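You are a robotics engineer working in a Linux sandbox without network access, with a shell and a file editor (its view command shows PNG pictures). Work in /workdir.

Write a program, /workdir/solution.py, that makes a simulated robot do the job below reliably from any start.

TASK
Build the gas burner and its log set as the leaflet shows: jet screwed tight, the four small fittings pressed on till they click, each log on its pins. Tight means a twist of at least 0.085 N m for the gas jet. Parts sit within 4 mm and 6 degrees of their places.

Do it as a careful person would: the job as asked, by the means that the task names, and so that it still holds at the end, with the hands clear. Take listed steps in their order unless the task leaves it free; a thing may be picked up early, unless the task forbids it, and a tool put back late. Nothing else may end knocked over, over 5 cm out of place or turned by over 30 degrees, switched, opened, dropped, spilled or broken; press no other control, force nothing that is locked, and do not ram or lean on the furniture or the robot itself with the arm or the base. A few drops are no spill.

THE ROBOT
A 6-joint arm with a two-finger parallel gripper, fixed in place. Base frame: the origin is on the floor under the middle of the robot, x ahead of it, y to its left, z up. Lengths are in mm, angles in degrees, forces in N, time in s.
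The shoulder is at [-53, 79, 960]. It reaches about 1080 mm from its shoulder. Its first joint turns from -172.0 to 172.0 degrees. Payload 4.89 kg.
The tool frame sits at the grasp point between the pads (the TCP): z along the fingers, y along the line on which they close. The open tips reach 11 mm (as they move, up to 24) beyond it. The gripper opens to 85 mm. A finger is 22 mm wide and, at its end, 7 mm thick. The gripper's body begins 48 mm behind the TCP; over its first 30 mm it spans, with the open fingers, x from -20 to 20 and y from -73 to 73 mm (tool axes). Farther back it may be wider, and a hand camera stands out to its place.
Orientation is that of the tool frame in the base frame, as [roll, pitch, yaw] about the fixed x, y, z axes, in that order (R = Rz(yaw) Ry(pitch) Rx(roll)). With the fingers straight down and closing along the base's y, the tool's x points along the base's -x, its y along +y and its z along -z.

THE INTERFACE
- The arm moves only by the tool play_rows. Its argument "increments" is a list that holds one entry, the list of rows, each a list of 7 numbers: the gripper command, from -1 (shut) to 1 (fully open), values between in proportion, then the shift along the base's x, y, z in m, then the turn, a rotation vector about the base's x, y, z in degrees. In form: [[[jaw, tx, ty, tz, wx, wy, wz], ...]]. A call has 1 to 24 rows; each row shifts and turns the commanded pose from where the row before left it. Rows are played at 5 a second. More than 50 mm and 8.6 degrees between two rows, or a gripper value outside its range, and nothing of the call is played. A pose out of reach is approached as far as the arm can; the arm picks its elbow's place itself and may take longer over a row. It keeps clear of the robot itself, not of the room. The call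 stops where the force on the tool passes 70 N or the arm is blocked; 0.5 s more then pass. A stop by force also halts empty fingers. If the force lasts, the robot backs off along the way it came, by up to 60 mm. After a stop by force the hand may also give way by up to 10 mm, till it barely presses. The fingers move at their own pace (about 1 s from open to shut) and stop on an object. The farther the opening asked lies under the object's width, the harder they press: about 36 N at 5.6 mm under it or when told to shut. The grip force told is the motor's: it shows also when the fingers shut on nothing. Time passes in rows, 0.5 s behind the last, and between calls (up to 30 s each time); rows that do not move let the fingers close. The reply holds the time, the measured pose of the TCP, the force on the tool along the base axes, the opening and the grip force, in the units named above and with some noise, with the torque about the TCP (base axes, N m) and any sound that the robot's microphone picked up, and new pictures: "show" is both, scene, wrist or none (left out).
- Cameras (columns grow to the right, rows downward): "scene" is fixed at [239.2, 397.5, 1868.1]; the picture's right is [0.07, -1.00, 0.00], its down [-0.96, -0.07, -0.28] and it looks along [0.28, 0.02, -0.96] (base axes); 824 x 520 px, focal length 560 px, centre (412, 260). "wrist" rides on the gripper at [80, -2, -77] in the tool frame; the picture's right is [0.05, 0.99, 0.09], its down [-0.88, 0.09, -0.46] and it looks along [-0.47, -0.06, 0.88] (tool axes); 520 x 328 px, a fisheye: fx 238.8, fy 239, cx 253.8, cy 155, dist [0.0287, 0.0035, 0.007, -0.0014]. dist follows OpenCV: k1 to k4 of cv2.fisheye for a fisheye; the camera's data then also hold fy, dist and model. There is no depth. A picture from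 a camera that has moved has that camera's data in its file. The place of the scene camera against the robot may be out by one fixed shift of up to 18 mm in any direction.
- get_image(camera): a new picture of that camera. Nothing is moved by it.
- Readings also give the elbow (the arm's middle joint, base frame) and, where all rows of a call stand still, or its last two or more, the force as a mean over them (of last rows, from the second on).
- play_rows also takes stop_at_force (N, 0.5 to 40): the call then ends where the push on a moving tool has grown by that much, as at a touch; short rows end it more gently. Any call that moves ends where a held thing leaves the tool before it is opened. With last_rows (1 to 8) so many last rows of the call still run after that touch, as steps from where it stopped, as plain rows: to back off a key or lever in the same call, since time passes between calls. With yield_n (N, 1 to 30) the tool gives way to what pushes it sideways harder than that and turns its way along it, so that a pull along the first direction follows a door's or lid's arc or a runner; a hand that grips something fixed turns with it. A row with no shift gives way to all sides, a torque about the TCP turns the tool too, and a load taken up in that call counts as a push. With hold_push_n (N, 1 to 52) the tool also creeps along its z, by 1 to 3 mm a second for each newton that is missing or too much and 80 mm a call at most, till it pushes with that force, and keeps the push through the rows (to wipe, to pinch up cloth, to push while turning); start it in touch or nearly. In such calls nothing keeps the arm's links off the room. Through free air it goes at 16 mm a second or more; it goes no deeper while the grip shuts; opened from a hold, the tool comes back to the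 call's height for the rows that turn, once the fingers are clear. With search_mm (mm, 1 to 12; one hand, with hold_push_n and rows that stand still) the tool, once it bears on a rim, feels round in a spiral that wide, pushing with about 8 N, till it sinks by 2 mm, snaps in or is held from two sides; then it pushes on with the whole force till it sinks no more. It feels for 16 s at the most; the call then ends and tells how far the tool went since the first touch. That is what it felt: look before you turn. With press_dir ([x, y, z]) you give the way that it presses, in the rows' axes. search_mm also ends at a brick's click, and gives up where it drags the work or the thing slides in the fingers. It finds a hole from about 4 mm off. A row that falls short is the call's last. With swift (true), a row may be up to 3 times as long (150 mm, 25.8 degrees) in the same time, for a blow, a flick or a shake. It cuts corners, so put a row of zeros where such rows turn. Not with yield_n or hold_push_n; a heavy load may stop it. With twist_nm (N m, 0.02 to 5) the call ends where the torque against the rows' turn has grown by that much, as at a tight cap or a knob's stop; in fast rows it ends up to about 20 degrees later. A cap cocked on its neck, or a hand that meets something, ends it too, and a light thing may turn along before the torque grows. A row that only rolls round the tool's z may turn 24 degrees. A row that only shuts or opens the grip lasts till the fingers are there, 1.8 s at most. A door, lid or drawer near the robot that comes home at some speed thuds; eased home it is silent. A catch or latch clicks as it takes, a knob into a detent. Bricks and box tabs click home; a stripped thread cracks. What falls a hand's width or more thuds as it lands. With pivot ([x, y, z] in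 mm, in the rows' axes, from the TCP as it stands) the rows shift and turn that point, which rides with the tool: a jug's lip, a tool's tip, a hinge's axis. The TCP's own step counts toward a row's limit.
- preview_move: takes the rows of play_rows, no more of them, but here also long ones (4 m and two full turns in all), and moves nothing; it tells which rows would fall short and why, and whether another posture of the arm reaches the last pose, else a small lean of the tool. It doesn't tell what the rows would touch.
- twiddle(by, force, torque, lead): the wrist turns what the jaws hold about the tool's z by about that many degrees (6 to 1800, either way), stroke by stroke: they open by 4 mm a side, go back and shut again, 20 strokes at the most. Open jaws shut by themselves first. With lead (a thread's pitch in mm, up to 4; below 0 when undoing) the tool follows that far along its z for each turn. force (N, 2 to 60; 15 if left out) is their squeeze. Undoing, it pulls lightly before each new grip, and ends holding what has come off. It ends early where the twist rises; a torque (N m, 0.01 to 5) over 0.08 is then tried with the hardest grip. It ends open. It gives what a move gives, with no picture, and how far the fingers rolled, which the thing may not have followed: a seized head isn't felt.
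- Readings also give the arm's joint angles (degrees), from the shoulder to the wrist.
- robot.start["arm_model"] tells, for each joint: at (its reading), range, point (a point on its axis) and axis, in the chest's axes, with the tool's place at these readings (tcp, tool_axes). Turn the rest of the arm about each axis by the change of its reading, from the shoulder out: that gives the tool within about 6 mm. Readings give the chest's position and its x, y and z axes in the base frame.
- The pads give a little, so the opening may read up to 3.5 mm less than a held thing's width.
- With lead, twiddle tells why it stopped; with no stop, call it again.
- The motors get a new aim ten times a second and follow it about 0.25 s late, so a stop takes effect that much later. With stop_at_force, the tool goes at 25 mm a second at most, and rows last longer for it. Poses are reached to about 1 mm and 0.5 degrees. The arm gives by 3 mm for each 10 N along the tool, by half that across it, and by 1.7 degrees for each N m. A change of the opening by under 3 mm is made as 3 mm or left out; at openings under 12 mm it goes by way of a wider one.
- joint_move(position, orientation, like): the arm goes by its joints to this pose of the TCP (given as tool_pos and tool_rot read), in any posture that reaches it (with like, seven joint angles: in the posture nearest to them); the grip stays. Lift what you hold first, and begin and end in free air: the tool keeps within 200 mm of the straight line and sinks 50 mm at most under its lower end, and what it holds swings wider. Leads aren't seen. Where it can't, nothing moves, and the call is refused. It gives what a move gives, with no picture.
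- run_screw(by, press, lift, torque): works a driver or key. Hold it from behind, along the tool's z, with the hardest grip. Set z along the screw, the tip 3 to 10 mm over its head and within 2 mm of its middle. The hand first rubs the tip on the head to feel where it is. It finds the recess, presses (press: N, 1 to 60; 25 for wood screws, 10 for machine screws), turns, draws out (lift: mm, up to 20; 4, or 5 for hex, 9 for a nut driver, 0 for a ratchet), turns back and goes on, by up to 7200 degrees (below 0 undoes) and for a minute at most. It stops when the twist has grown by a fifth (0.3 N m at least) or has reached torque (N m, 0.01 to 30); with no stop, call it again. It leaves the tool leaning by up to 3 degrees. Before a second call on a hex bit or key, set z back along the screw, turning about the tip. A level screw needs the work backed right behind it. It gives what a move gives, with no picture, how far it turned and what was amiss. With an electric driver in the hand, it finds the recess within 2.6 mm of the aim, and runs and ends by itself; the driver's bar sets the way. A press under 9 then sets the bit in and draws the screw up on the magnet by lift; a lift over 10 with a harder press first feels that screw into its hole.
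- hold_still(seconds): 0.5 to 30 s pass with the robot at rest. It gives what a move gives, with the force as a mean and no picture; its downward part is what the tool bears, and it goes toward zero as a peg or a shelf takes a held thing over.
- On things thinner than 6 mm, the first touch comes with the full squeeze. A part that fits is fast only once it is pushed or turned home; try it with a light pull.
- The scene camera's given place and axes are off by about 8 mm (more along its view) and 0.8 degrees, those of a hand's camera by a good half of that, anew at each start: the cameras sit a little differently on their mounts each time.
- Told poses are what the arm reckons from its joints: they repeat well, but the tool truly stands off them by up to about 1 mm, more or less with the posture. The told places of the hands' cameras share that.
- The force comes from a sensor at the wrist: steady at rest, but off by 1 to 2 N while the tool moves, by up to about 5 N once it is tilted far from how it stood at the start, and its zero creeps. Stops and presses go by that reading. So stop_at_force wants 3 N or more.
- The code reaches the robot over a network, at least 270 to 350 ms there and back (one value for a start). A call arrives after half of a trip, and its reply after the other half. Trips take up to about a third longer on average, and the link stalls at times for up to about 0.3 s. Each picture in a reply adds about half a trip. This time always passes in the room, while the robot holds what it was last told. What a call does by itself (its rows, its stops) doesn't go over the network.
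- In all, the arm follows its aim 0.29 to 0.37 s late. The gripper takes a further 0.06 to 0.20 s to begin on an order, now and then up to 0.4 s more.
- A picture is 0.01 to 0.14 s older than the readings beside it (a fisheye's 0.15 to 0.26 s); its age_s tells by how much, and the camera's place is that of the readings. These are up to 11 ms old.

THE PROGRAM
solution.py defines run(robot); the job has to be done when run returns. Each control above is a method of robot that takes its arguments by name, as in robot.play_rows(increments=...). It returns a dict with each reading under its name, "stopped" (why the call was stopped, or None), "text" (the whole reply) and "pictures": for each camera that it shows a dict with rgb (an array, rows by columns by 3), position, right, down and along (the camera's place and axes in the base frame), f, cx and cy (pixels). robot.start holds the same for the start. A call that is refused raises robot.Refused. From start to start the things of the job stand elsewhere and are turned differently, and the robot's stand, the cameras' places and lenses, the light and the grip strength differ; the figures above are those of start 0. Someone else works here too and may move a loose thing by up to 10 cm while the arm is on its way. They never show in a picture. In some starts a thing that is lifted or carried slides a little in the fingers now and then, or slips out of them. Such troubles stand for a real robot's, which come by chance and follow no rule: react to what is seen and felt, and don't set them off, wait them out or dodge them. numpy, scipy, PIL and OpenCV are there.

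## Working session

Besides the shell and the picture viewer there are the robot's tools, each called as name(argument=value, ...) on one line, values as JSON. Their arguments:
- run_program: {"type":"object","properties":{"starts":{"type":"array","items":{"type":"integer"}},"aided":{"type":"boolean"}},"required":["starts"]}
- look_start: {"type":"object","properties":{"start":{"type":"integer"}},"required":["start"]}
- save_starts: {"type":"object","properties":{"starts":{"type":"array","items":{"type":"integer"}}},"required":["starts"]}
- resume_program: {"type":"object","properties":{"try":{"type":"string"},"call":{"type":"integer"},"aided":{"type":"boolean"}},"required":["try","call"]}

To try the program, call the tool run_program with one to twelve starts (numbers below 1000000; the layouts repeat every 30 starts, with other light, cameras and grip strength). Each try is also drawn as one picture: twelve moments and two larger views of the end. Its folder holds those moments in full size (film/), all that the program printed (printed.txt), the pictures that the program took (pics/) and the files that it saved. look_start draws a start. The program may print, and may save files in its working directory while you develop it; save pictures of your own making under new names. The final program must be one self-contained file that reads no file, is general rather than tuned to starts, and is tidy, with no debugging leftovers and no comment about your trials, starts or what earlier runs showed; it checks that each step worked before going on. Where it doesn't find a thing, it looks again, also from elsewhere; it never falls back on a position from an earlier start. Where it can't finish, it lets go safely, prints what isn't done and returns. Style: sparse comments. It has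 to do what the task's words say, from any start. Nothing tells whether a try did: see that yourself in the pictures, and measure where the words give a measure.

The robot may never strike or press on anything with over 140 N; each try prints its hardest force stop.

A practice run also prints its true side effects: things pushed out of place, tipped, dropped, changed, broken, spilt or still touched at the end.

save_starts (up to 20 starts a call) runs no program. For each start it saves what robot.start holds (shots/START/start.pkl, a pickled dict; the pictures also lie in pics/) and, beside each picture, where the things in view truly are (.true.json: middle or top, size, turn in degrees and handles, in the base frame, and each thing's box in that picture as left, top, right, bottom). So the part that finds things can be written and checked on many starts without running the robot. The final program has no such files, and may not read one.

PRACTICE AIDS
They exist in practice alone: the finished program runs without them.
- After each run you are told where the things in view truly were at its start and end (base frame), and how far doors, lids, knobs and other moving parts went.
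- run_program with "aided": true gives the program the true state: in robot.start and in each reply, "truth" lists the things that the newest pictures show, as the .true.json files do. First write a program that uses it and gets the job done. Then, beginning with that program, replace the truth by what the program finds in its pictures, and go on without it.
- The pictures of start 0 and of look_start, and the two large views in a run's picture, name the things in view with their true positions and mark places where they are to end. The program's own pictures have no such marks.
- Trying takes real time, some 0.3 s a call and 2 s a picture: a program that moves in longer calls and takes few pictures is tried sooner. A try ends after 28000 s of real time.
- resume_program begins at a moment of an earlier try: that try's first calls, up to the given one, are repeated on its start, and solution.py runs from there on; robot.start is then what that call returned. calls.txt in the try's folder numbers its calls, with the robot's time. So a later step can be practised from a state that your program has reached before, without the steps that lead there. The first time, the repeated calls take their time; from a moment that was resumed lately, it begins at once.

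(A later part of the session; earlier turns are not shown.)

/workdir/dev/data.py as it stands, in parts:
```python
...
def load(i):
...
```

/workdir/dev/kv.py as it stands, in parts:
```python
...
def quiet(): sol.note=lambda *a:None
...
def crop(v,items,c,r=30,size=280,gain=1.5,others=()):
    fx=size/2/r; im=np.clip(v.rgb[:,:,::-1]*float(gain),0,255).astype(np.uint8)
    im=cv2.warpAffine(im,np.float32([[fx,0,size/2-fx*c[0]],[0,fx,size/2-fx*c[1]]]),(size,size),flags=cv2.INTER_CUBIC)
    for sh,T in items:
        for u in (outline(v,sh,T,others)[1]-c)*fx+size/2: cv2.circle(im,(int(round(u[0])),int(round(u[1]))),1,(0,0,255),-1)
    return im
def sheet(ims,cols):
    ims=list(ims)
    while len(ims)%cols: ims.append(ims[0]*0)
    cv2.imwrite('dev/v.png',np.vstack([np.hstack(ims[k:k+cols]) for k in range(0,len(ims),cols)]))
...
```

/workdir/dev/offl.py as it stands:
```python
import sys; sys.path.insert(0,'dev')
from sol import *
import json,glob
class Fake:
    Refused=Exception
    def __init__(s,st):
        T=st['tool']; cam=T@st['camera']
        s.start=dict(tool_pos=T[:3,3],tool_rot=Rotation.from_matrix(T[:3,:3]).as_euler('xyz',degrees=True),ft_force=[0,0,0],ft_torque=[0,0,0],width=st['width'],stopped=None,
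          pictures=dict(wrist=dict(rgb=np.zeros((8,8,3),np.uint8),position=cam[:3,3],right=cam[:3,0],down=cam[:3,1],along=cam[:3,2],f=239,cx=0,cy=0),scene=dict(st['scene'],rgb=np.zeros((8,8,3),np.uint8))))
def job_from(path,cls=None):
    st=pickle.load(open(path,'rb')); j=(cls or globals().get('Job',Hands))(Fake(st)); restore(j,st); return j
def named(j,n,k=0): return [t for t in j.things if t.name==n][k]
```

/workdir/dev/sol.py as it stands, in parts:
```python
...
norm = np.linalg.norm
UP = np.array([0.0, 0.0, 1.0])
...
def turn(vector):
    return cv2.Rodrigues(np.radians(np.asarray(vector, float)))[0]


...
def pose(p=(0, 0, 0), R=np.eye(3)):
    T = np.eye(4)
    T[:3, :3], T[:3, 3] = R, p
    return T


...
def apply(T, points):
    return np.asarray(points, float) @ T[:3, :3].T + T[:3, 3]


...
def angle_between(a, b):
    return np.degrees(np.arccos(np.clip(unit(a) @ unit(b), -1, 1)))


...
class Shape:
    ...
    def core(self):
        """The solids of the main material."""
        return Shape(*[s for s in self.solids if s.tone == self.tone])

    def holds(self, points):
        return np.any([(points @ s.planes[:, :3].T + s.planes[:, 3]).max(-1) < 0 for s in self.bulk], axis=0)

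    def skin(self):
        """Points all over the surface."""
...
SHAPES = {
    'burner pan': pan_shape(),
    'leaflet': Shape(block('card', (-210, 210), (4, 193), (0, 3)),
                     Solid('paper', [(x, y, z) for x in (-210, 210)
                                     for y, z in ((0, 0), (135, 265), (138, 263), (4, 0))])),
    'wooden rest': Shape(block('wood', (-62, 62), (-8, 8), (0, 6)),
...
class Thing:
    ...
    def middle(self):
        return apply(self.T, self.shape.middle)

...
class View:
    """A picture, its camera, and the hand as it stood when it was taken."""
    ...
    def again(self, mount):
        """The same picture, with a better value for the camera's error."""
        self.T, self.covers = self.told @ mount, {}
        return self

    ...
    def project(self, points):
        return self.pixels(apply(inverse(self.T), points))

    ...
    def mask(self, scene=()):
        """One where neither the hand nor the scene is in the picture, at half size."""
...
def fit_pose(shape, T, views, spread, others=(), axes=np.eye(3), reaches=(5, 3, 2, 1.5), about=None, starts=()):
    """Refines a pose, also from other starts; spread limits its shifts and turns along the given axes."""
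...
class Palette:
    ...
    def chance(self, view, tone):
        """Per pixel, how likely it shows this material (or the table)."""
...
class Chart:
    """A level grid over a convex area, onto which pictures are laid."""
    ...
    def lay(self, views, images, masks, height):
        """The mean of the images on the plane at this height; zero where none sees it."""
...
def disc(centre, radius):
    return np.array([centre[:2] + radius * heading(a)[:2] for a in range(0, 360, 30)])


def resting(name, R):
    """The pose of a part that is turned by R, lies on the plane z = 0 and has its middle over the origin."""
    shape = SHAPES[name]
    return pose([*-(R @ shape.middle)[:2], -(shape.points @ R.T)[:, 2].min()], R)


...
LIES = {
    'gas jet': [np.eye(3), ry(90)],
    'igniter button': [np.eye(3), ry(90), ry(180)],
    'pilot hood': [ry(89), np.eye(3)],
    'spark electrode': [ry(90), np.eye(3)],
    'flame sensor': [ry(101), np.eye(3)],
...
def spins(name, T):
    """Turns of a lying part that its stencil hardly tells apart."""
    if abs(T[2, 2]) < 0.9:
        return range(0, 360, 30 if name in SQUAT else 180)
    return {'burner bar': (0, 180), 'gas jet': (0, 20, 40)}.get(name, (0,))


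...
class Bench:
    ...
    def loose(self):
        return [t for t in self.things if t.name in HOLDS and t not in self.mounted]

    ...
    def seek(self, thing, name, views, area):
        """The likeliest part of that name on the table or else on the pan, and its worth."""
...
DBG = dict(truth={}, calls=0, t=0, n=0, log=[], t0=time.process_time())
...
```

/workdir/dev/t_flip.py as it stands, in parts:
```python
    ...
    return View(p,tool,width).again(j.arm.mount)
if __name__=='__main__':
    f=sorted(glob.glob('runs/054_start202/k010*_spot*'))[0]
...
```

run_program(starts=[472,473,474,475,476,477,478,479,480,481], aided=true)

```text
start 472: the program ran to its end; ended at 413 s after 151 calls; force stops 0; side effects: none; picture: runs/077_start472/film.png
truly, at the start (base frame, mm): burner bar middle [417.0, 608.0, 756.0], turned 35.0 degrees; grate bar middle [577.0, 205.0, 780.0], turned -32.0 degrees; grate bar middle [647.0, 124.0, 780.0], turned -48.0 degrees; oak log middle [316.0, 808.0, 765.0], turned 50.0 degrees; ash log middle [436.0, 737.0, 765.0], turned 23.0 degrees; birch log middle [825.0, 230.0, 753.0], turned 131.0 degrees; charred log middle [734.0, 1.0, 753.0], turned -152.0 degrees; birch log middle [933.0, 278.0, 753.0], turned 2.0 degrees; gas jet middle [764.0, 401.0, 750.0], turned -33.0 degrees; pilot hood middle [687.0, 295.0, 749.0], turned 10.0 degrees; spark electrode middle [371.0, 408.0, 749.0], turned -49.0 degrees; flame sensor middle [665.0, 557.0, 748.0], turned 12.0 degrees; igniter button middle [753.0, 512.0, 751.0], turned -105.0 degrees; burner pan middle [556.0, 451.0, 766.0], turned -57.0 degrees
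truly, at the end (base frame, mm): burner bar middle [417.0, 608.0, 756.0], turned 35.0 degrees; grate bar middle [651.0, 525.0, 788.0], turned 13.0 degrees; grate bar middle [937.0, 162.0, 762.0], turned 41.0 degrees; oak log middle [316.0, 808.0, 765.0], turned 50.0 degrees; ash log middle [436.0, 737.0, 765.0], turned 23.0 degrees; birch log middle [822.0, 233.0, 753.0], turned 129.0 degrees; charred log middle [404.0, 614.0, 779.0], turned -152.0 degrees; birch log middle [933.0, 278.0, 753.0], turned 2.0 degrees; gas jet middle [764.0, 401.0, 750.0], turned -33.0 degrees; pilot hood middle [687.0, 295.0, 749.0], turned 10.0 degrees; spark electrode middle [371.0, 408.0, 749.0], turned -49.0 degrees; flame sensor middle [665.0, 557.0, 748.0], turned 12.0 degrees; igniter button middle [753.0, 512.0, 751.0], turned -105.0 degrees; wooden rest middle [406.0, 608.0, 745.0], turned -51.0 degrees; burner pan middle [556.0, 451.0, 766.0], turned -57.0 degrees

start 473: the program ran to its end; ended at 529 s after 190 calls; force stops 0; side effects: none; picture: runs/077_start473/film.png
truly, at the start (base frame, mm): burner bar middle [247.0, 611.0, 764.0], turned 42.0 degrees; grate bar middle [77.0, 763.0, 788.0], turned -150.0 degrees; grate bar middle [741.0, 566.0, 788.0], turned 51.0 degrees; oak log middle [220.0, 686.0, 773.0], turned 40.0 degrees; ash log middle [721.0, 278.0, 773.0], turned 130.0 degrees; birch log middle [851.0, 121.0, 761.0], turned -122.0 degrees; charred log middle [755.0, 395.0, 761.0], turned 139.0 degrees; birch log middle [876.0, 313.0, 761.0], turned 23.0 degrees; gas jet middle [552.0, 272.0, 758.0], turned 64.0 degrees; pilot hood middle [680.0, 223.0, 758.0], turned 70.0 degrees; spark electrode middle [637.0, 576.0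, 757.0], turned 82.0 degrees; flame sensor middle [819.0, 432.0, 756.0], turned 112.0 degrees; igniter button middle [575.0, 679.0, 759.0], turned 13.0 degrees; burner pan middle [475.0, 505.0, 774.0], turned -53.0 degrees
truly, at the end (base frame, mm): burner bar middle [247.0, 611.0, 764.0], turned 42.0 degrees; grate bar middle [205.0, 723.0, 806.0], turned -179.0 degrees; grate bar middle [374.0, 564.0, 776.0], turned -83.0 degrees; oak log middle [220.0, 686.0, 773.0], turned 40.0 degrees; ash log middle [721.0, 278.0, 773.0], turned 130.0 degrees; birch log middle [851.0, 121.0, 761.0], turned -122.0 degrees; charred log middle [379.0, 734.0, 769.0], turned -161.0 degrees; birch log middle [797.0, 300.0, 761.0], turned -56.0 degrees; gas jet middle [552.0, 272.0, 758.0], turned 64.0 degrees; pilot hood middle [680.0, 223.0, 758.0], turned 70.0 degrees; spark electrode middle [637.0, 576.0, 757.0], turned 82.0 degrees; flame sensor middle [820.0, 433.0, 756.0], turned 59.0 degrees; igniter button middle [575.0, 679.0, 759.0], turned 13.0 degrees

start 474: the program ran to its end; ended at 316 s after 108 calls; force stops 0; side effects: none; picture: runs/077_start474/film.png
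truly, at the start (base frame, mm): burner bar middle [338.0, 756.0, 758.0], turned 52.0 degrees; grate bar middle [651.0, 397.0, 782.0], turned -49.0 degrees; grate bar middle [697.0, 326.0, 782.0], turned -33.0 degrees; oak log middle [231.0, 812.0, 768.0], turned 64.0 degrees; ash log middle [68.0, 873.0, 768.0], turned -69.0 degrees; birch log middle [802.0, 233.0, 755.0], turned 46.0 degrees; charred log middle [782.0, 464.0, 755.0], turned -51.0 degrees; birch log middle [889.0, 542.0, 755.0], turned 133.0 degrees; gas jet middle [638.0, 722.0, 753.0], turned -28.0 degrees; pilot hood middle [445.0, 468.0, 752.0], turned 70.0 degrees; spark electrode middle [758.0, 591.0, 752.0], turned -176.0 degrees; flame sensor middle [692.0, 553.0, 750.0], turned 168.0 degrees; igniter button middle [720.0, 616.0, 754.0], turned -128.0 degrees
truly, at the end (base frame, mm): burner bar middle [338.0, 756.0, 758.0], turned 52.0 degrees; grate bar middle [696.0, 665.0, 768.0], turned -116.0 degrees; grate bar middle [849.0, 280.0, 782.0], turned -13.0 degrees; oak log middle [231.0, 812.0, 768.0], turned 64.0 degrees; ash log middle [68.0, 873.0, 768.0], turned -69.0 degrees; birch log middle [801.0, 234.0, 755.0], turned 47.0 degrees; charred log middle [782.0, 464.0, 755.0], turned -51.0 degrees; birch log middle [889.0, 542.0, 755.0], turned 133.0 degrees; gas jet middle [627.0, 744.0, 753.0], turned -75.0 degrees; pilot hood middle [445.0, 468.0, 752.0], turned 70.0 degrees; spark electrode middle [758.0, 591.0, 752.0], turned -176.0 degrees; flame sensor middle [678.0, 519.0, 750.0], turned 49.0 degrees; igniter button middle [722.0, 617.0, 754.0], turned -131.0 degrees

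start 475: the program ran to its end; ended at 302 s after 111 calls; force stops 0; side effects: none; picture: runs/077_start475/film.png
truly, at the start (base frame, mm): burner bar middle [397.0, 752.0, 750.0], turned -135.0 degrees; grate bar middle [632.0, 297.0, 774.0], turned -37.0 degrees; grate bar middle [676.0, 220.0, 774.0], turned -52.0 degrees; oak log middle [216.0, 954.0, 759.0], turned -105.0 degrees; ash log middle [357.0, 803.0, 759.0], turned -135.0 degrees; birch log middle [724.0, 153.0, 747.0], turned 25.0 degrees; charred log middle [799.0, 95.0, 747.0], turned -112.0 degrees; birch log middle [880.0, 392.0, 747.0], turned 116.0 degrees; gas jet middle [529.0, 304.0, 744.0], turned 64.0 degrees; pilot hood middle [500.0, 354.0, 744.0], turned -45.0 degrees; spark electrode middle [689.0, 432.0, 743.0], turned -161.0 degrees; flame sensor middle [659.0, 635.0, 742.0], turned -142.0 degrees; igniter button middle [407.0, 486.0, 745.0], turned -114.0 degrees
truly, at the end (base frame, mm): burner bar middle [397.0, 752.0, 750.0], turned -135.0 degrees; grate bar middle [777.0, 224.0, 758.0], turned 92.0 degrees; oak log middle [216.0, 954.0, 759.0], turned -105.0 degrees; ash log middle [357.0, 803.0, 759.0], turned -135.0 degrees; birch log middle [724.0, 153.0, 747.0], turned 25.0 degrees; charred log middle [595.0, 634.0, 763.0], turned -84.0 degrees; birch log middle [880.0, 392.0, 747.0], turned 116.0 degrees; gas jet middle [529.0, 304.0, 744.0], turned 64.0 degrees; pilot hood middle [500.0, 354.0, 744.0], turned -45.0 degrees; spark electrode middle [689.0, 432.0, 743.0], turned -161.0 degrees; flame sensor middle [659.0, 635.0, 742.0], turned -142.0 degrees; igniter button middle [407.0, 486.0, 745.0], turned -114.0 degrees; burner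 pan middle [544.0, 552.0, 760.0], turned -50.0 degrees; leaflet middle [752.0, 796.0, 868.0], turned -58.0 degrees; wooden rest middle [368.0, 697.0, 739.0], turned -43.0 degrees

start 476: the program ran to its end; ended at 300 s after 108 calls; force stops 0; side effects: none; picture: runs/077_start476/film.png
truly, at the start (base frame, mm): burner bar middle [323.0, 814.0, 751.0], turned -119.0 degrees; grate bar middle [679.0, 591.0, 775.0], turned 150.0 degrees; grate bar middle [668.0, 469.0, 775.0], turned -47.0 degrees; oak log middle [62.0, 895.0, 761.0], turned 85.0 degrees; ash log middle [191.0, 802.0, 761.0], turned 65.0 degrees; birch log middle [827.0, 484.0, 748.0], turned -114.0 degrees; charred log middle [854.0, 650.0, 748.0], turned -103.0 degrees; birch log middle [926.0, 381.0, 748.0], turned 91.0 degrees; gas jet middle [513.0, 875.0, 746.0], turned 179.0 degrees; pilot hood middle [452.0, 515.0, 745.0], turned -75.0 degrees; spark electrode middle [718.0, 375.0, 745.0], turned -94.0 degrees; flame sensor middle [800.0, 558.0, 743.0], turned 51.0 degrees; igniter button middle [532.0, 453.0, 747.0], turned -145.0 degrees; wooden rest middle [275.0, 753.0, 740.0], turned -46.0 degrees; burner pan middle [484.0, 678.0, 761.0], turned -32.0 degrees
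truly, at the end (base frame, mm): burner bar middle [323.0, 814.0, 751.0], turned -119.0 degrees; grate bar middle [718.0, 574.0, 809.0], turned 168.0 degrees; grate bar middle [667.0, 467.0, 775.0], turned -49.0 degrees; oak log middle [62.0, 895.0, 761.0], turned 85.0 degrees; ash log middle [191.0, 802.0, 761.0], turned 65.0 degrees; birch log middle [827.0, 484.0, 748.0], turned -114.0 degrees; charred log middle [505.0, 857.0, 748.0], turned 160.0 degrees; birch log middle [926.0, 381.0, 748.0], turned 91.0 degrees; gas jet middle [514.0, 880.0, 746.0], turned -171.0 degrees; pilot hood middle [452.0, 515.0, 745.0], turned -75.0 degrees; spark electrode middle [718.0, 375.0, 745.0], turned -94.0 degrees; flame sensor middle [801.0, 557.0, 743.0], turned -2.0 degrees; igniter button middle [532.0, 453.0, 747.0], turned -145.0 degrees; burner pan middle [484.0, 678.0, 761.0], turned -32.0 degrees; leaflet middle [607.0, 1016.0, 869.0], turned -33.0 degrees; wooden rest middle [275.0, 753.0, 740.0], turned -46.0 degrees

start 477: the program ran to its end; ended at 317 s after 113 calls; force stops 0; side effects: none; picture: runs/077_start477/film.png
truly, at the start (base frame, mm): burner bar middle [239.0, 804.0, 757.0], turned 67.0 degrees; grate bar middle [619.0, 598.0, 781.0], turned 140.0 degrees; grate bar middle [684.0, 460.0, 781.0], turned -48.0 degrees; oak log middle [75.0, 910.0, 767.0], turned 56.0 degrees; ash log middle [134.0, 848.0, 767.0], turned 44.0 degrees; birch log middle [804.0, 609.0, 754.0], turned 136.0 degrees; charred log middle [716.0, 399.0, 754.0], turned 36.0 degrees; birch log middle [758.0, 563.0, 754.0], turned 149.0 degrees; gas jet middle [801.0, 459.0, 752.0], turned -81.0 degrees; pilot hood middle [834.0, 325.0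, 751.0], turned -64.0 degrees; spark electrode middle [876.0, 498.0, 751.0], turned 178.0 degrees; flame sensor middle [712.0, 681.0, 749.0], turned 154.0 degrees; igniter button middle [585.0, 406.0, 753.0], turned -179.0 degrees
truly, at the end (base frame, mm): burner bar middle [239.0, 804.0, 757.0], turned 67.0 degrees; grate bar middle [665.0, 434.0, 796.0], turned -171.0 degrees; grate bar middle [684.0, 460.0, 781.0], turned -48.0 degrees; oak log middle [641.0, 588.0, 759.0], turned 72.0 degrees; ash log middle [134.0, 848.0, 767.0], turned 44.0 degrees; birch log middle [804.0, 609.0, 754.0], turned 136.0 degrees; charred log middle [716.0, 399.0, 754.0], turned 36.0 degrees; birch log middle [758.0, 563.0, 754.0], turned 149.0 degrees; gas jet middle [801.0, 459.0, 752.0], turned -81.0 degrees; pilot hood middle [834.0, 325.0, 751.0], turned -64.0 degrees; spark electrode middle [876.0, 498.0, 751.0], turned 178.0 degrees; flame sensor middle [746.0, 699.0, 749.0], turned -104.0 degrees; burner pan middle [444.0, 693.0, 767.0], turned -32.0 degrees; leaflet middle [596.0, 958.0, 875.0], turned -24.0 degrees

start 478: the program ran to its end; ended at 321 s after 112 calls; force stops 0; side effects: none; picture: runs/077_start478/film.png
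truly, at the start (base frame, mm): burner bar middle [610.0, 746.0, 746.0], turned 139.0 degrees; grate bar middle [484.0, 399.0, 776.0], turned 61.0 degrees; grate bar middle [702.0, 385.0, 776.0], turned -36.0 degrees; oak log middle [217.0, 849.0, 762.0], turned 58.0 degrees; ash log middle [117.0, 921.0, 762.0], turned 57.0 degrees; birch log middle [868.0, 409.0, 749.0], turned -73.0 degrees; charred log middle [742.0, 248.0, 749.0], turned 138.0 degrees; birch log middle [884.0, 659.0, 749.0], turned -99.0 degrees; gas jet middle [677.0, 513.0, 747.0], turned -55.0 degrees; pilot hood middle [615.0, 297.0, 746.0], turned 130.0 degrees; spark electrode middle [652.0, 425.0, 746.0], turned -107.0 degrees; flame sensor middle [773.0, 334.0, 744.0], turned -79.0 degrees; igniter button middle [780.0, 485.0, 748.0], turned -27.0 degrees; burner pan middle [492.0, 626.0, 762.0], turned -46.0 degrees; wooden rest middle [287.0, 797.0, 741.0], turned -25.0 degrees
truly, at the end (base frame, mm): burner bar middle [610.0, 746.0, 746.0], turned 139.0 degrees; grate bar middle [756.0, 223.0, 776.0], turned 56.0 degrees; grate bar middle [549.0, 667.0, 792.0], turned -91.0 degrees; oak log middle [217.0, 849.0, 762.0], turned 58.0 degrees; ash log middle [117.0, 921.0, 762.0], turned 57.0 degrees; birch log middle [868.0, 409.0, 749.0], turned -73.0 degrees; charred log middle [756.0, 262.0, 749.0], turned 117.0 degrees; birch log middle [884.0, 659.0, 749.0], turned -99.0 degrees; gas jet middle [677.0, 513.0, 747.0], turned -55.0 degrees; pilot hood middle [615.0, 297.0, 746.0], turned 130.0 degrees; spark electrode middle [652.0, 425.0, 746.0], turned -107.0 degrees; flame sensor middle [772.0, 334.0, 744.0], turned -132.0 degrees; igniter button middle [780.0, 485.0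, 748.0], turned -27.0 degrees

start 479: the program ran to its end; ended at 563 s after 204 calls; force stops 0; side effects: set top on the floor; picture: runs/077_start479/film.png
truly, at the start (base frame, mm): burner bar middle [217.0, 710.0, 759.0], turned 41.0 degrees; grate bar middle [527.0, 282.0, 783.0], turned -100.0 degrees; grate bar middle [628.0, 390.0, 783.0], turned 22.0 degrees; oak log middle [22.0, 857.0, 768.0], turned 53.0 degrees; ash log middle [120.0, 790.0, 768.0], turned -126.0 degrees; birch log middle [814.0, 218.0, 756.0], turned -100.0 degrees; charred log middle [799.0, 485.0, 756.0], turned 96.0 degrees; birch log middle [558.0, 642.0, 756.0], turned 123.0 degrees; gas jet middle [304.0, 444.0, 753.0], turned -25.0 degrees; pilot hood middle [647.0, 543.0, 753.0], turned -15.0 degrees; spark electrode middle [689.0, 255.0, 752.0], turned -88.0 degrees; flame sensor middle [735.0, 333.0, 751.0], turned 110.0 degrees; igniter button middle [329.0, 399.0, 754.0], turned -49.0 degrees
truly, at the end (base frame, mm): burner bar middle [763.0, 226.0, 758.0], turned 81.0 degrees; grate bar middle [527.0, 281.0, 783.0], turned -99.0 degrees; grate bar middle [473.0, 373.0, 755.0], turned 118.0 degrees; oak log middle [182.0, 661.0, 794.0], turned -26.0 degrees; ash log middle [120.0, 790.0, 768.0], turned -126.0 degrees; birch log middle [813.0, 218.0, 756.0], turned -101.0 degrees; charred log middle [787.0, 537.0, 756.0], turned 96.0 degrees; birch log middle [6.0, 503.0, 16.0], turned -14.0 degrees; gas jet middle [304.0, 444.0, 753.0], turned -25.0 degrees; spark electrode middle [689.0, 255.0, 752.0], turned -88.0 degrees; flame sensor middle [735.0, 333.0, 751.0], turned 110.0 degrees; igniter button middle [329.0, 399.0,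 754.0], turned -49.0 degrees; burner pan middle [401.0, 573.0, 769.0], turned -42.0 degrees; wooden rest middle [261.0, 756.0, 748.0], turned -55.0 degrees

start 480: the program ran to its end; ended at 397 s after 147 calls; force stops 0; side effects: none; picture: runs/077_start480/film.png
truly, at the start (base frame, mm): burner bar middle [358.0, 583.0, 753.0], turned 38.0 degrees; grate bar middle [644.0, 172.0, 777.0], turned -55.0 degrees; grate bar middle [684.0, 84.0, 777.0], turned 147.0 degrees; oak log middle [347.0, 880.0, 763.0], turned 57.0 degrees; ash log middle [300.0, 670.0, 763.0], turned -119.0 degrees; birch log middle [758.0, 82.0, 750.0], turned -135.0 degrees; charred log middle [733.0, 479.0, 750.0], turned 140.0 degrees; birch log middle [863.0, 312.0, 750.0], turned -46.0 degrees; gas jet middle [510.0, 183.0, 748.0], turned 144.0 degrees; pilot hood middle [882.0, 36.0, 747.0], turned 69.0 degrees; spark electrode middle [790.0, 294.0, 747.0], turned -168.0 degrees; flame sensor middle [486.0, 270.0, 745.0], turned -173.0 degrees; igniter button middle [564.0, 219.0, 749.0], turned -146.0 degrees; wooden rest middle [341.0, 561.0, 742.0], turned -49.0 degrees
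truly, at the end (base frame, mm):

start 481: the program ran to its end; ended at 290 s after 107 calls; force stops 0; side effects: burner electrode on the floor; picture: runs/077_start481/film.png
truly, at the start (base frame, mm): burner bar middle [346.0, 677.0, 758.0], turned 65.0 degrees; grate bar middle [615.0, 312.0, 782.0], turned 75.0 degrees; grate bar middle [787.0, 270.0, 782.0], turned -78.0 degrees; oak log middle [353.0, 847.0, 767.0], turned 57.0 degrees; ash log middle [208.0, 892.0, 767.0], turned -166.0 degrees; birch log middle [846.0, 178.0, 755.0], turned -150.0 degrees; charred log middle [806.0, 478.0, 755.0], turned 167.0 degrees; birch log middle [943.0, 589.0, 755.0], turned 132.0 degrees; gas jet middle [683.0, 708.0, 752.0], turned 42.0 degrees; pilot hood middle [501.0, 388.0, 752.0], turned 146.0 degrees; spark electrode middle [469.0, 437.0, 751.0], turned 59.0 degrees; flame sensor middle [845.0, 363.0, 750.0], turned -1.0 degrees; igniter button middle [738.0, 445.0, 753.0], turned -125.0 degrees; wooden rest middle [355.0, 661.0, 747.0], turned -27.0 degrees
truly, at the end (base frame, mm): burner bar middle [346.0, 676.0, 758.0], turned 66.0 degrees; grate bar middle [422.0, 801.0, 782.0], turned -172.0 degrees; grate bar middle [546.0, 380.0, 758.0], turned 121.0 degrees; oak log middle [352.0, 848.0, 767.0], turned 57.0 degrees; ash log middle [208.0, 892.0, 767.0], turned -166.0 degrees; birch log middle [846.0, 178.0, 755.0], turned -150.0 degrees; charred log middle [806.0, 478.0, 755.0], turned 167.0 degrees; birch log middle [943.0, 589.0, 755.0], turned 132.0 degrees; gas jet middle [683.0, 708.0, 752.0], turned 42.0 degrees; pilot hood middle [494.0, 385.0, 752.0], turned 119.0 degrees; spark electrode middle [290.0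, 396.0, 11.0], turned 104.0 degrees; flame sensor middle [845.0, 362.0, 750.0], turned -54.0 degrees; igniter button middle [738.0, 445.0, 753.0], turned -125.0 degrees; wooden rest middle [354.0, 660.0, 747.0], turned -27.0 degrees; burner pan middle [571.0, 602.0, 768.0], turned -32.0 degrees; leaflet middle [746.0, 864.0, 875.0], turned -34.0 degrees
```

```bash
cd /workdir && grep -E 'HEAP|TROUBLE|natural' runs/077_*/notes.txt | sed 's/runs.077_start//; s/.notes.txt//; s/ [0-9]*s cpu[0-9]*//' ; cat > dev/hp.py <<'E'
from kv import *
def heap(f):
    st=pickle.load(open(f,'rb')); DBG['calls']=0; j=job_from(f); vs=[]
    for p in st['views']:
        R=p['told'][:3,:3]
        pic=dict(rgb=p['rgb'],right=R[:,0],down=R[:,1],along=R[:,2],position=p['told'][:3,3],f=p['f'][0],fy=p['f'][1],cx=p['c'][0],cy=p['c'][1],dist=p['k'],model='fisheye')
        vs.append(View(pic,p['tool'],0).again(j.arm.mount))
    t=j.things[st['k']]; t.fell=True
    return j,t,vs,st
FILES=sorted(glob.glob('runs/*/h0*.pkl'))
def err(t,tr):
    if t is None: return 'none'
    tilt=angle_between(t.T[:3,2],UP)
    return f"d{norm(t.middle()-tr['centre']):.0f} t{tilt-tr['tilt']:.0f}"
E
cat > dev/t_h0.py <<'E'
from hp import *
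quiet(); ims=[]
for n,f in enumerate(FILES):
    j,t,vs,st=heap(f); tr=st['true']
    o=f"{n} {f[14:23]} {t.name[:5]} tilt {tr['tilt']}"
    for V,c,r in ((vs[3:6],t.middle(),200),(vs[6:],np.array(tr['centre']),40)):
        fd,w=j.seek(t,t.name,V,disc(c,r)); o+=f" | {w:.2f} {err(fd,tr)}"
    print(o,flush=True)
    im=crop(vs[6],[(fd.shape,fd.T)] if fd else [],vs[6].project(np.array(tr['centre'])),130,250,1.2); cv2.putText(im,str(n),(5,20),0,0.7,(0,255,0),2); ims.append(im)
sheet(ims,6)
E
python3 dev/t_h0.py
```

```text
472:[68] HEAP grate bar on burner pan tilt 7 z [ 0.07 95.07] away 2.75
472:[108] HEAP grate bar on birch log tilt 112 z [-14.93  57.07] away 38.96
472:[150] HEAP charred log on burner bar tilt 0 z [26.07 50.07] away 2.28
473:[67] HEAP grate bar on oak log tilt 14 z [  0.17 114.17] away 10.06
473:[105] HEAP grate bar on burner pan tilt 98 z [ 6.17 48.17] away 59.49
473:[146] HEAP charred log on burner bar tilt 39 z [-2.83 43.17] away 11.83
473:[189] HEAP birch log on ash log tilt 180 z [ 0.17 24.17] away 60.89
474:[69] HEAP grate bar on burner pan tilt 98 z [-10.79  58.21] away 54.66
474:[107] HEAP grate bar on birch log tilt 0 z [-0.79 77.21] away 11.97
475:[68] HEAP grate bar on birch log tilt 98 z [-9.96 55.04] away 53.23
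475:[110] HEAP charred log on burner pan tilt 0 z [16.04 40.04] away 8.93
476:[67] HEAP grate bar on grate bar tilt 31 z [ -1.33 144.67] away 11.49
476:[107] HEAP charred log on burner pan tilt 180 z [-1.33 22.67] away 52.39
477:[66] HEAP grate bar on charred log tilt 10 z [  1.72 105.72] away 9.91
477:[112] HEAP oak log on burner pan tilt 128 z [-16.28  49.72] away 96.70
478:[69] HEAP grate bar on burner pan tilt 0 z [14.9 92.9] away 0.56
478:[111] HEAP grate bar on charred log tilt 0 z [-1.1 76.9] away 9.10
479:[71] HEAP grate bar on grate bar tilt 98 z [-10.82  31.18] away 81.02
479:[104] TROUBLE no free place to look from
479:[157] HEAP burner bar on birch log tilt 90 z [-2.82 28.18] away 33.05
479:[203] HEAP oak log on burner pan tilt 4 z [15.18 84.18] away 3.93
480:[68] HEAP grate bar on grate bar tilt 90 z [ 0.09 94.09] away 26.63
480:[100] TROUBLE max() iterable argument is empty
480:[144] TROUBLE max() iterable argument is empty
481:[67] HEAP grate bar on burner pan tilt 107 z [-13.45  43.55] away 61.95
481:[106] HEAP grate bar on burner bar tilt 0 z [-0.45 77.55] away 5.19
0 486/h0045 grate tilt 98 | 0.70 d4 t5 | 0.57 d0 t0
1 486/h0087 grate tilt 98 | 0.55 d3 t4 | 0.47 d0 t-0
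2 486/h0128 oak l tilt 0 | 0.91 d1 t0 | 0.82 d1 t0
3 472/h0047 grate tilt 7 | 0.66 d0 t-1 | 0.67 d0 t-0
4 472/h0086 grate tilt 112 | 0.68 d1 t1 | 0.52 d1 t0
5 472/h0128 charr tilt 0 | 0.39 d34 t88 | 0.72 d0 t0
6 473/h0045 grate tilt 14 | 0.66 d4 t-2 | 0.73 d1 t0
7 473/h0082 grate tilt 98 | 0.25 d242 t-91 | 0.09 d5 t1
8 473/h0123 charr tilt 39 | 1.04 d4 t90 | 0.91 d1 t90
9 473/h0167 birch tilt 180 | 1.54 d1 t-179 | 1.48 d1 t-179
10 474/h0044 grate tilt 98 | 0.78 d5 t4 | 0.50 d1 t1
11 474/h0085 grate tilt 0 | 0.91 d1 t0 | 0.80 d1 t0
12 475/h0046 grate tilt 98 | 0.69 d4 t5 | 0.53 d1 t0
13 475/h0088 charr tilt 0 | 0.68 d1 t0 | 0.70 d1 t0
14 476/h0045 grate tilt 31 | 0.34 d28 t-22 | 0.29 d29 t-29
15 476/h0083 charr tilt 180 | 1.24 d2 t-179 | 1.19 d2 t-177
16 477/h0044 grate tilt 10 | 0.59 d2 t-0 | 0.57 d1 t0
17 477/h0090 oak l tilt 128 | 0.69 d2 t-3 | 0.77 d1 t-1
18 478/h0047 grate tilt 0 | 0.14 d141 t98 | 0.22 d1 t0
19 478/h0088 grate tilt 0 | 0.79 d1 t0 | 0.71 d1 t0
20 479/h0049 grate tilt 98 | 0.95 d1 t3 | 0.73 d2 t0
21 479/h0135 burne tilt 90 | 0.41 d17 t-84 | 0.50 d13 t89
22 479/h0182 oak l tilt 4 | 0.23 d20 t-3 | 0.21 d25 t-2
23 480/h0046 grate tilt 90 | 0.47 d31 t10 | 0.10 d29 t0
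24 481/h0044 grate tilt 107 | 0.81 d1 t3 | 0.65 d1 t0
25 481/h0084 grate tilt 0 | 0.94 d1 t0 | 0.83 d1 t0
```

View /workdir/dev/v.png

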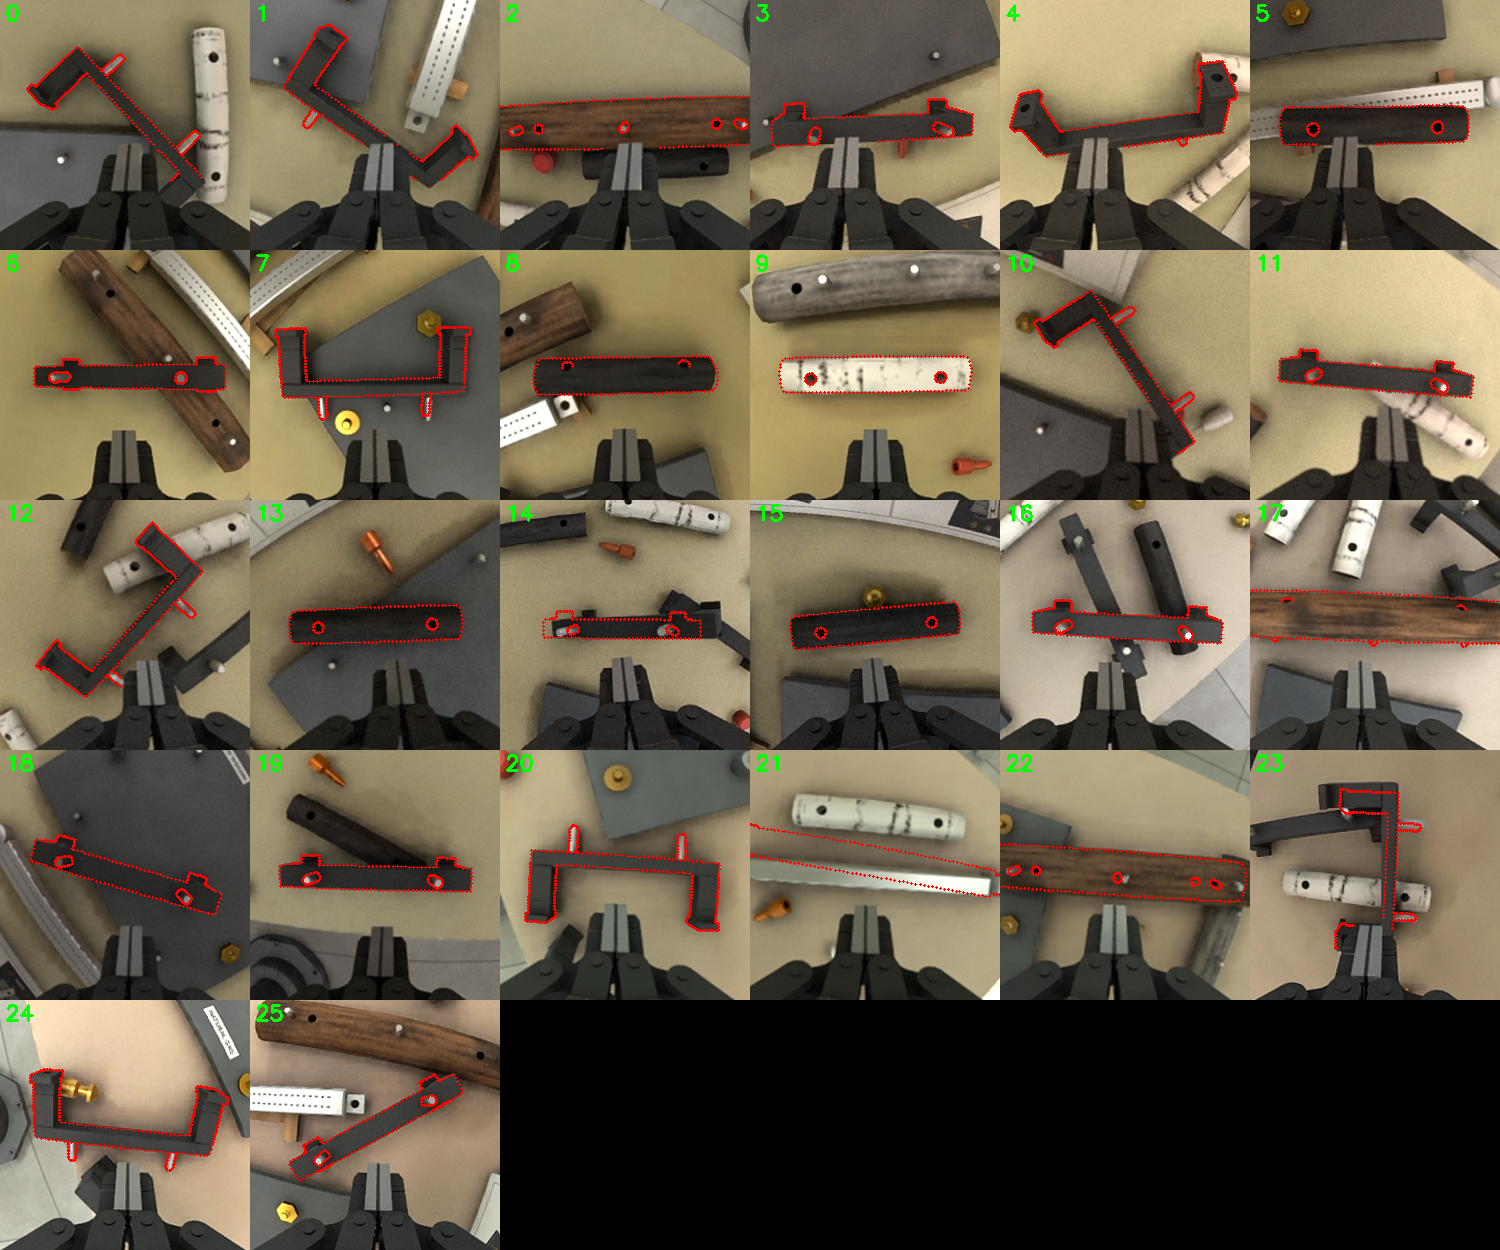

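```bash
cd /workdir && cat > dev/rm.py <<'E'
from hp import *

@lru_cache(None)
def feelers(name):
    """Points within a part and points just round it, from its middle, and their weights."""
    shape, rng = SHAPES[name].core(), np.random.default_rng(0)
    points = rng.uniform(shape.box[0] - 14, shape.box[1] + 14, (20000, 3))
    away = norm(np.maximum(abs(points[:, None] - shape.boxes.mean(1)) - np.ptp(shape.boxes, axis=1) / 2, 0), axis=2).min(1)
    inner, outer = points[shape.holds(points)][:80], points[(away > 5) & (away < 14)][:120]
    return np.vstack([inner, outer]) - SHAPES[name].middle, np.r_[[1 / 80] * 80, [-LAM / 120] * 120]

LAM = 0.8
def tumbled(chart, name, floor, layer, count=6):
    rng, (points, weights) = np.random.default_rng(0), feelers(name)
    volume = np.stack([layer(floor + h) for h in np.arange(0, 140, chart.step)], -1).transpose(1, 0, 2)
    volume = np.pad(volume, ((0, 0), (0, 0), (1, 1)))
    origin = np.r_[chart.xy[0, 0], floor - chart.step]
    box = SHAPES[name].points - SHAPES[name].middle
    box = box[ConvexHull(box).vertices][::1]

    def worth(p, R):
        M = R.as_matrix()
        cells = np.rint((p[:, None] + points @ M.transpose(0, 2, 1) - origin) / chart.step).astype(int)
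        sunk = np.maximum(floor - 2 - p[:, 2] - (M[:, 2] @ box.T).min(1), 0)
        return volume.flat[np.ravel_multi_index(cells.T, volume.shape, 'clip')].T @ weights - 0.02 * sunk

    odds = (np.maximum(volume, 0) ** 4 * chart.near.T[..., None]).ravel().astype(float) + 1e-9
    n = 20000
    R = Rotation.from_euler('xyz', rng.uniform(-1, 1, (n, 3)) * (180, 30, 180), degrees=True)
    p = origin + chart.step * np.transpose(np.unravel_index(rng.choice(len(odds), n, p=odds / odds.sum()), volume.shape))
    p -= R.apply(points[rng.integers(80, size=n)])
    best = worth(p, R)
    for keep, size in zip(np.geomspace(1500, 150, 60).astype(int), np.geomspace(8, 1, 60)):
        top = np.argsort(-best)[:keep]
        p, R, best = p[top], R[top], best[top]
        q, S = p + R.apply(rng.normal(0, size, (keep, 3)) * (1.5, 0.7, 0.7)), R * Rotation.from_rotvec(rng.normal(0, size, (keep, 3)) * (2, 0.7, 0.7), degrees=True)
        new = worth(q, S)
        better = new > best
        p[better], best[better] = q[better], new[better]
        R = Rotation.from_quat(np.where(better[:, None], S.as_quat(), R.as_quat()))
    out = []
    for k in np.argsort(-best):
        T = pose(p[k], R[k].as_matrix()) @ pose(-SHAPES[name].middle)
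        if all(norm(T[:3, 3] - U[:3, 3]) > 8 or abs(T[:3, 0] @ U[:3, 0]) < 0.98 for U, _ in out):
            out.append((T, best[k]))
    return out[:count]

def rummage(name, views, palette, floor, area, known, hide, verbose=None):
    shape, others = SHAPES[name], [(t.shape, t.T) for t in known]
    chart = Chart(area, 3.5, shape.radius)
    chart.near = np.ones_like(chart.within)
    masks = [v.mask([(t.shape, t.T) for t in hide]) for v in views]
    images = [palette.chance(v, shape.tone) * (1 - 0.5 * palette.chance(v, 'pan')) for v in views]
    best = None, 0, 0, 0
    for T, score in tumbled(chart, name, floor, lambda z: chart.lay(views, images, masks, z)[..., 0]):
        thing = Thing(name, T, True)
        e0 = verbose and err(thing, verbose)
        thing.T, agree = fit_pose(shape, T, views, (6, 6, 6, 12, 5, 5), others, T[:3, :3], (7, 5, 3, 2, 1.5))
        if verbose: print(f'     {score:.2f} {agree:.2f}', e0, '->', err(thing, verbose))
        best = max(best, (thing, score * agree, score, agree), key=lambda b: b[1])
    return best

if __name__ == '__main__':
    quiet(); ims = []
    sel = [int(a) for a in sys.argv[1:]]
    for n, f in enumerate(FILES):
        if sel and n not in sel: continue
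        j, t, vs, st = heap(f); tr = st['true']
        o = f"{n} {t.name[:5]} tilt {tr['tilt']}"; t0 = time.time()
        for V, c, r in ((vs[3:6], t.middle(), 200), (vs[6:], np.array(tr['centre']), 40)):
            fd, w, s, a = rummage(t.name, V, j.palette, j.table.height, disc(c, r), [j.pan], [k for k in j.loose() if k is not t and k.shape.tone == t.shape.tone], tr if sel else None)
            o += f" | {s:.2f} {a:.2f} {err(fd, tr)}"
        print(o, f'{time.time() - t0:.0f}s', flush=True)
        im = crop(vs[6], [(fd.shape, fd.T)] if fd else [], vs[6].project(np.array(tr['centre'])), 130, 250, 1.2); cv2.putText(im, str(n), (5, 20), 0, 0.7, (0, 255, 0), 2); ims.append(im)
    sheet(ims, 6)
E
python3 dev/rm.py
```

```text
0 grate tilt 98 | 0.57 0.85 d1 t3 | 0.59 0.69 d0 t0 4s
1 grate tilt 98 | 0.55 0.78 d1 t3 | 0.49 0.80 d0 t-0 4s
2 oak l tilt 0 | 0.75 0.79 d1 t0 | 0.76 0.74 d1 t0 5s
3 grate tilt 7 | 0.55 0.41 d312 t76 | 0.45 0.51 d208 t60 4s
4 grate tilt 112 | 0.70 0.89 d1 t2 | 0.65 0.86 d1 t1 5s
5 charr tilt 0 | 0.77 0.90 d2 t179 | 0.78 0.93 d0 t179 3s
6 grate tilt 14 | 0.56 0.91 d1 t0 | 0.57 0.91 d1 t1 4s
7 grate tilt 98 | 0.59 0.24 d240 t-89 | 0.53 0.20 d31 t1 4s
8 charr tilt 39 | 0.87 0.85 d2 t29 | 0.76 0.99 d1 t-1 4s
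9 birch tilt 180 | 0.75 1.00 d0 t-178 | 0.82 0.98 d1 t-1 4s
10 grate tilt 98 | 0.67 0.87 d2 t3 | 0.69 0.76 d1 t1 3s
11 grate tilt 0 | 0.56 0.44 d395 t86 | 0.59 0.90 d1 t0 4s
12 grate tilt 98 | 0.60 0.88 d2 t4 | 0.61 0.39 d223 t76 4s
13 charr tilt 0 | 0.76 0.84 d2 t179 | 0.77 0.83 d1 t180 3s
14 grate tilt 31 | 0.51 0.32 d356 t102 | 0.62 0.90 d3 t0 3s
15 charr tilt 180 | 0.86 0.97 d1 t-0 | 0.81 0.98 d2 t-0 3s
16 grate tilt 10 | 0.51 0.35 d352 t81 | 0.48 0.86 d1 t1 3s
17 oak l tilt 128 | 0.78 0.59 d6 t-9 | 0.84 0.24 d4 t-46 3s
18 grate tilt 0 | 0.52 0.27 d418 t9 | 0.48 0.58 d1 t0 4s
19 grate tilt 0 | 0.53 0.32 d25 t173 | 0.54 0.18 d28 t5 3s
20 grate tilt 98 | 0.50 0.17 d335 t-13 | 0.42 0.20 d47 t-48 3s
21 burne tilt 90 | 0.52 0.61 d4 t-2 | 0.59 0.41 d49 t-3 4s
22 oak l tilt 4 | 0.70 0.68 d1 t0 | 0.69 0.26 d9 t128 3s
23 grate tilt 90 | 0.51 0.83 d1 t3 | 0.54 0.85 d1 t0 3s
24 grate tilt 107 | 0.51 0.90 d2 t4 | 0.54 0.78 d1 t0 3s
25 grate tilt 0 | 0.45 0.20 d351 t3 | 0.45 0.85 d1 t0 3s
```

```bash
cd /workdir && cat > dev/rm.py <<'E'
from hp import *
import os
LAM = float(os.environ.get('LAM', 1.0)); PAN = float(os.environ.get('PAN', 0.5))

@lru_cache(None)
def feelers(name):
    """As many points within a part as just round it, from its middle."""
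    shape = SHAPES[name].core()
    points = np.random.default_rng(0).uniform(shape.box[0] - 14, shape.box[1] + 14, (20000, 3))
    away = cKDTree(shape.skin()).query(points)[0] * ~shape.holds(points)
    return np.array([points[away == 0][:100], points[abs(away - 10) < 4][:100]]) - SHAPES[name].middle

from scipy.spatial import cKDTree
def tumbled(chart, name, way, floor, volume, count=3):
    shape, rng, points = SHAPES[name], np.random.default_rng(0), feelers(name)
    lie = resting(name, LIES[name][way])
    rest, origin = apply(lie, shape.middle)[2], np.r_[chart.xy[0, 0], floor]

    def poses(x):
        return Rotation.from_euler('xyz', x[:, 3:], degrees=True).as_matrix() @ lie[:3, :3]

    def worth(x):
        cells = np.rint((x[:, :3, None] + poses(x) @ points.reshape(-1, 3).T) / chart.step).astype(int)
        seen = volume.flat[np.ravel_multi_index(cells.swapaxes(0, 1)[::-1], volume.shape, 'clip')].reshape(len(x), 2, -1).mean(2)
        return seen @ (1, -LAM) - 0.02 * np.maximum(rest - x[:, 2], 0) - ((x[:, 3:5] / 120) ** 2).sum(1)

    odds = (volume[int(rest / chart.step):][:8].max(0) ** 4 * chart.within).ravel().astype(float) + 1e-9
    n = 12000
    x = rng.uniform((-15, -15, rest, -20, -20, 0), (15, 15, rest + 40, 20, 20, 360), (n, 6))
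    x[:, :2] += rng.choice(chart.xy.reshape(-1, 2), n, p=odds / odds.sum()) - origin[:2]
    best = worth(x)
    for kept, size in zip(np.geomspace(2000, 150, 50), np.geomspace(8, 1, 50)):
        top = np.argsort(-best)[:int(kept)]
        x, best = x[top], best[top]
        y = x + rng.normal(0, size, x.shape)
        new = worth(y)
        x[new > best], best = y[new > best], np.maximum(best, new)
    for _ in range(count):
        k = best.argmax()
        yield pose(origin + x[k, :3], poses(x)[k]) @ pose(-shape.middle), best[k]
        best[norm(x[:, :3] - x[k, :3], axis=1) < 10] = 0

def rummage(name, views, palette, floor, area, known, hide, verbose=None):
    shape, others = SHAPES[name], [(t.shape, t.T) for t in known]
    chart = Chart(area, 3.5, shape.radius)
    masks = [v.mask([(t.shape, t.T) for t in hide]) for v in views]
    images = [palette.chance(v, shape.tone) * (1 - PAN * palette.chance(v, 'pan')) for v in views]
    volume = np.array([chart.lay(views, images, masks, floor + h)[..., 0] for h in np.arange(0, 140, chart.step)])
    best = None, 0, 0, 0
    for way in range(len(LIES[name])):
      for T, score in tumbled(chart, name, way, floor, volume):
       if score < 0.15: continue
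       for angle in spins(name, T):
        thing = Thing(name, T, True)
        thing.T = T @ pose(shape.middle, turn(angle * LIES[name][way][2])) @ pose(-shape.middle)
        e0 = verbose and err(thing, verbose)
        thing.T, agree = fit_pose(shape, thing.T, views, (6, 6, 6, 12, 5, 5), others, thing.T[:3, :3], (7, 5, 3, 2, 1.5), starts=[(d,0,0,0,0,0) for d in (-7,7)])
        if verbose: print(f'     {way} {score:.2f} {agree:.2f}', e0, '->', err(thing, verbose))
        best = max(best, (thing, score * agree ** 2, score, agree), key=lambda b: b[1])
    return best

if __name__ == '__main__':
    quiet(); ims = []
    sel = [int(a) for a in sys.argv[1:]]
    for n, f in enumerate(FILES):
        if sel and n not in sel: continue
        j, t, vs, st = heap(f); tr = st['true']
        o = f"{n} {t.name[:5]} tilt {tr['tilt']}"; t0 = time.time()
        for V, c, r in ((vs[3:6], t.middle(), 200), (vs[6:], np.array(tr['centre']), 40)):
            fd, w, s, a = rummage(t.name, V, j.palette, j.table.height, disc(c, r), [j.pan], [k for k in j.loose() if k is not t and k.shape.tone == t.shape.tone], tr if sel else None)
            o += f" | {s:.2f} {a:.2f} {err(fd, tr)}"
        print(o, f'{time.time() - t0:.0f}s', flush=True)
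        im = crop(vs[6], [(fd.shape, fd.T)] if fd else [], vs[6].project(np.array(tr['centre'])), 130, 250, 1.2); cv2.putText(im, str(n), (5, 20), 0, 0.7, (0, 255, 0), 2); ims.append(im)
    sheet(ims, 6)
E
export OMP_NUM_THREADS=1 OPENBLAS_NUM_THREADS=1; (LAM=1.0 python3 dev/rm.py > dev/a.out &  LAM=0.7 python3 dev/rm.py > dev/b.out; wait); paste dev/a.out <(cut -d'|' -f2- dev/b.out)
```

```text
0 grate tilt 98 | 0.53 0.86 d1 t3 | 0.52 0.69 d0 t0 8s	 0.63 0.86 d1 t3 | 0.60 0.70 d0 t0 8s
1 grate tilt 98 | 0.46 0.79 d2 t3 | 0.39 0.80 d0 t-0 7s	 0.58 0.78 d2 t4 | 0.48 0.80 d0 t-0 7s
2 oak l tilt 0 | 0.57 0.80 d0 t0 | 0.56 0.75 d1 t0 14s	 0.69 0.80 d0 t0 | 0.68 0.74 d1 t0 13s
3 grate tilt 7 | 0.37 0.85 d1 t-0 | 0.30 0.76 d0 t-0 6s	 0.49 0.85 d1 t-0 | 0.41 0.76 d0 t-0 6s
4 grate tilt 112 | 0.52 0.88 d1 t2 | 0.52 0.86 d1 t1 5s	 0.63 0.89 d1 t2 | 0.62 0.86 d1 t1 6s
5 charr tilt 0 | 0.64 0.92 d1 t1 | 0.63 0.90 d0 t0 11s	 0.70 0.93 d1 t1 | 0.70 0.92 d0 t1 11s
6 grate tilt 14 | 0.51 0.91 d1 t0 | 0.50 0.88 d1 t1 6s	 0.59 0.90 d1 t0 | 0.57 0.90 d1 t1 6s
7 grate tilt 98 | 0.32 0.90 d235 t-84 | 0.36 0.26 d17 t1 6s	 0.45 0.47 d10 t-20 | 0.44 0.27 d17 t0 7s
8 charr tilt 39 | 0.65 0.90 d1 t1 | 0.61 0.96 d1 t-2 10s	 0.74 0.90 d2 t0 | 0.71 0.95 d1 t-3 10s
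9 birch tilt 180 | 0.64 0.99 d1 t-180 | 0.63 0.99 d0 t-179 10s	 0.73 0.99 d1 t-178 | 0.70 0.99 d0 t-179 10s
10 grate tilt 98 | 0.57 0.88 d2 t3 | 0.53 0.75 d1 t1 6s	 0.67 0.88 d2 t3 | 0.62 0.75 d1 t1 6s
11 grate tilt 0 | 0.45 0.93 d1 t0 | 0.52 0.92 d1 t0 6s	 0.51 0.93 d1 t0 | 0.59 0.90 d1 t0 6s
12 grate tilt 98 | 0.45 0.88 d2 t4 | 0.43 0.74 d1 t0 6s	 0.54 0.87 d2 t4 | 0.52 0.74 d1 t0 7s
13 charr tilt 0 | 0.53 0.86 d1 t1 | 0.54 0.83 d1 t1 10s	 0.65 0.86 d1 t1 | 0.65 0.83 d1 t1 10s
14 grate tilt 31 | 0.40 0.86 d3 t-0 | 0.47 0.34 d28 t-23 7s	 0.48 0.85 d2 t-0 | 0.56 0.26 d26 t-27 7s
15 charr tilt 180 | 0.65 0.95 d2 t-178 | 0.58 0.97 d2 t-177 11s	 0.71 0.97 d1 t-4 | 0.67 0.97 d2 t-177 12s
16 grate tilt 10 | 0.34 0.91 d1 t0 | 0.41 0.86 d1 t1 7s	 0.40 0.91 d1 t0 | 0.45 0.87 d1 t1 6s
17 oak l tilt 128 | 0.62 0.50 d2 t-24 | 0.56 0.71 d1 t-1 15s	 0.68 0.57 d7 t-8 | 0.69 0.51 d2 t-5 15s
18 grate tilt 0 | 0.32 0.54 d1 t0 | 0.34 0.58 d1 t0 8s	 0.45 0.54 d1 t0 | 0.46 0.58 d1 t0 8s
19 grate tilt 0 | 0.28 0.30 d13 t120 | 0.46 0.84 d1 t0 7s	 0.35 0.37 d18 t123 | 0.55 0.19 d26 t5 7s
20 grate tilt 98 | 0.45 0.91 d1 t3 | 0.45 0.79 d2 t0 9s	 0.52 0.91 d1 t3 | 0.51 0.79 d2 t0 9s
21 burne tilt 90 | 0.47 0.63 d14 t-2 | 0.39 0.45 d17 t85 23s	 0.59 0.80 d4 t1 | 0.62 0.43 d75 t20 19s
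22 oak l tilt 4 | 0.55 0.72 d2 t-0 | 0.53 0.73 d1 t0 17s	 0.66 0.71 d1 t-0 | 0.66 0.73 d1 t0 16s
23 grate tilt 90 | 0.41 0.84 d2 t3 | 0.41 0.85 d1 t0 6s	 0.49 0.83 d3 t4 | 0.48 0.85 d1 t0 6s
24 grate tilt 107 | 0.43 0.92 d1 t4 | 0.39 0.78 d1 t0 8s	 0.52 0.92 d1 t4 | 0.50 0.78 d1 t0 7s
25 grate tilt 0 | 0.38 0.93 d1 t0 | 0.38 0.85 d1 t0 7s	 0.47 0.93 d1 t0 | 0.45 0.86 d1 t0 7s
```

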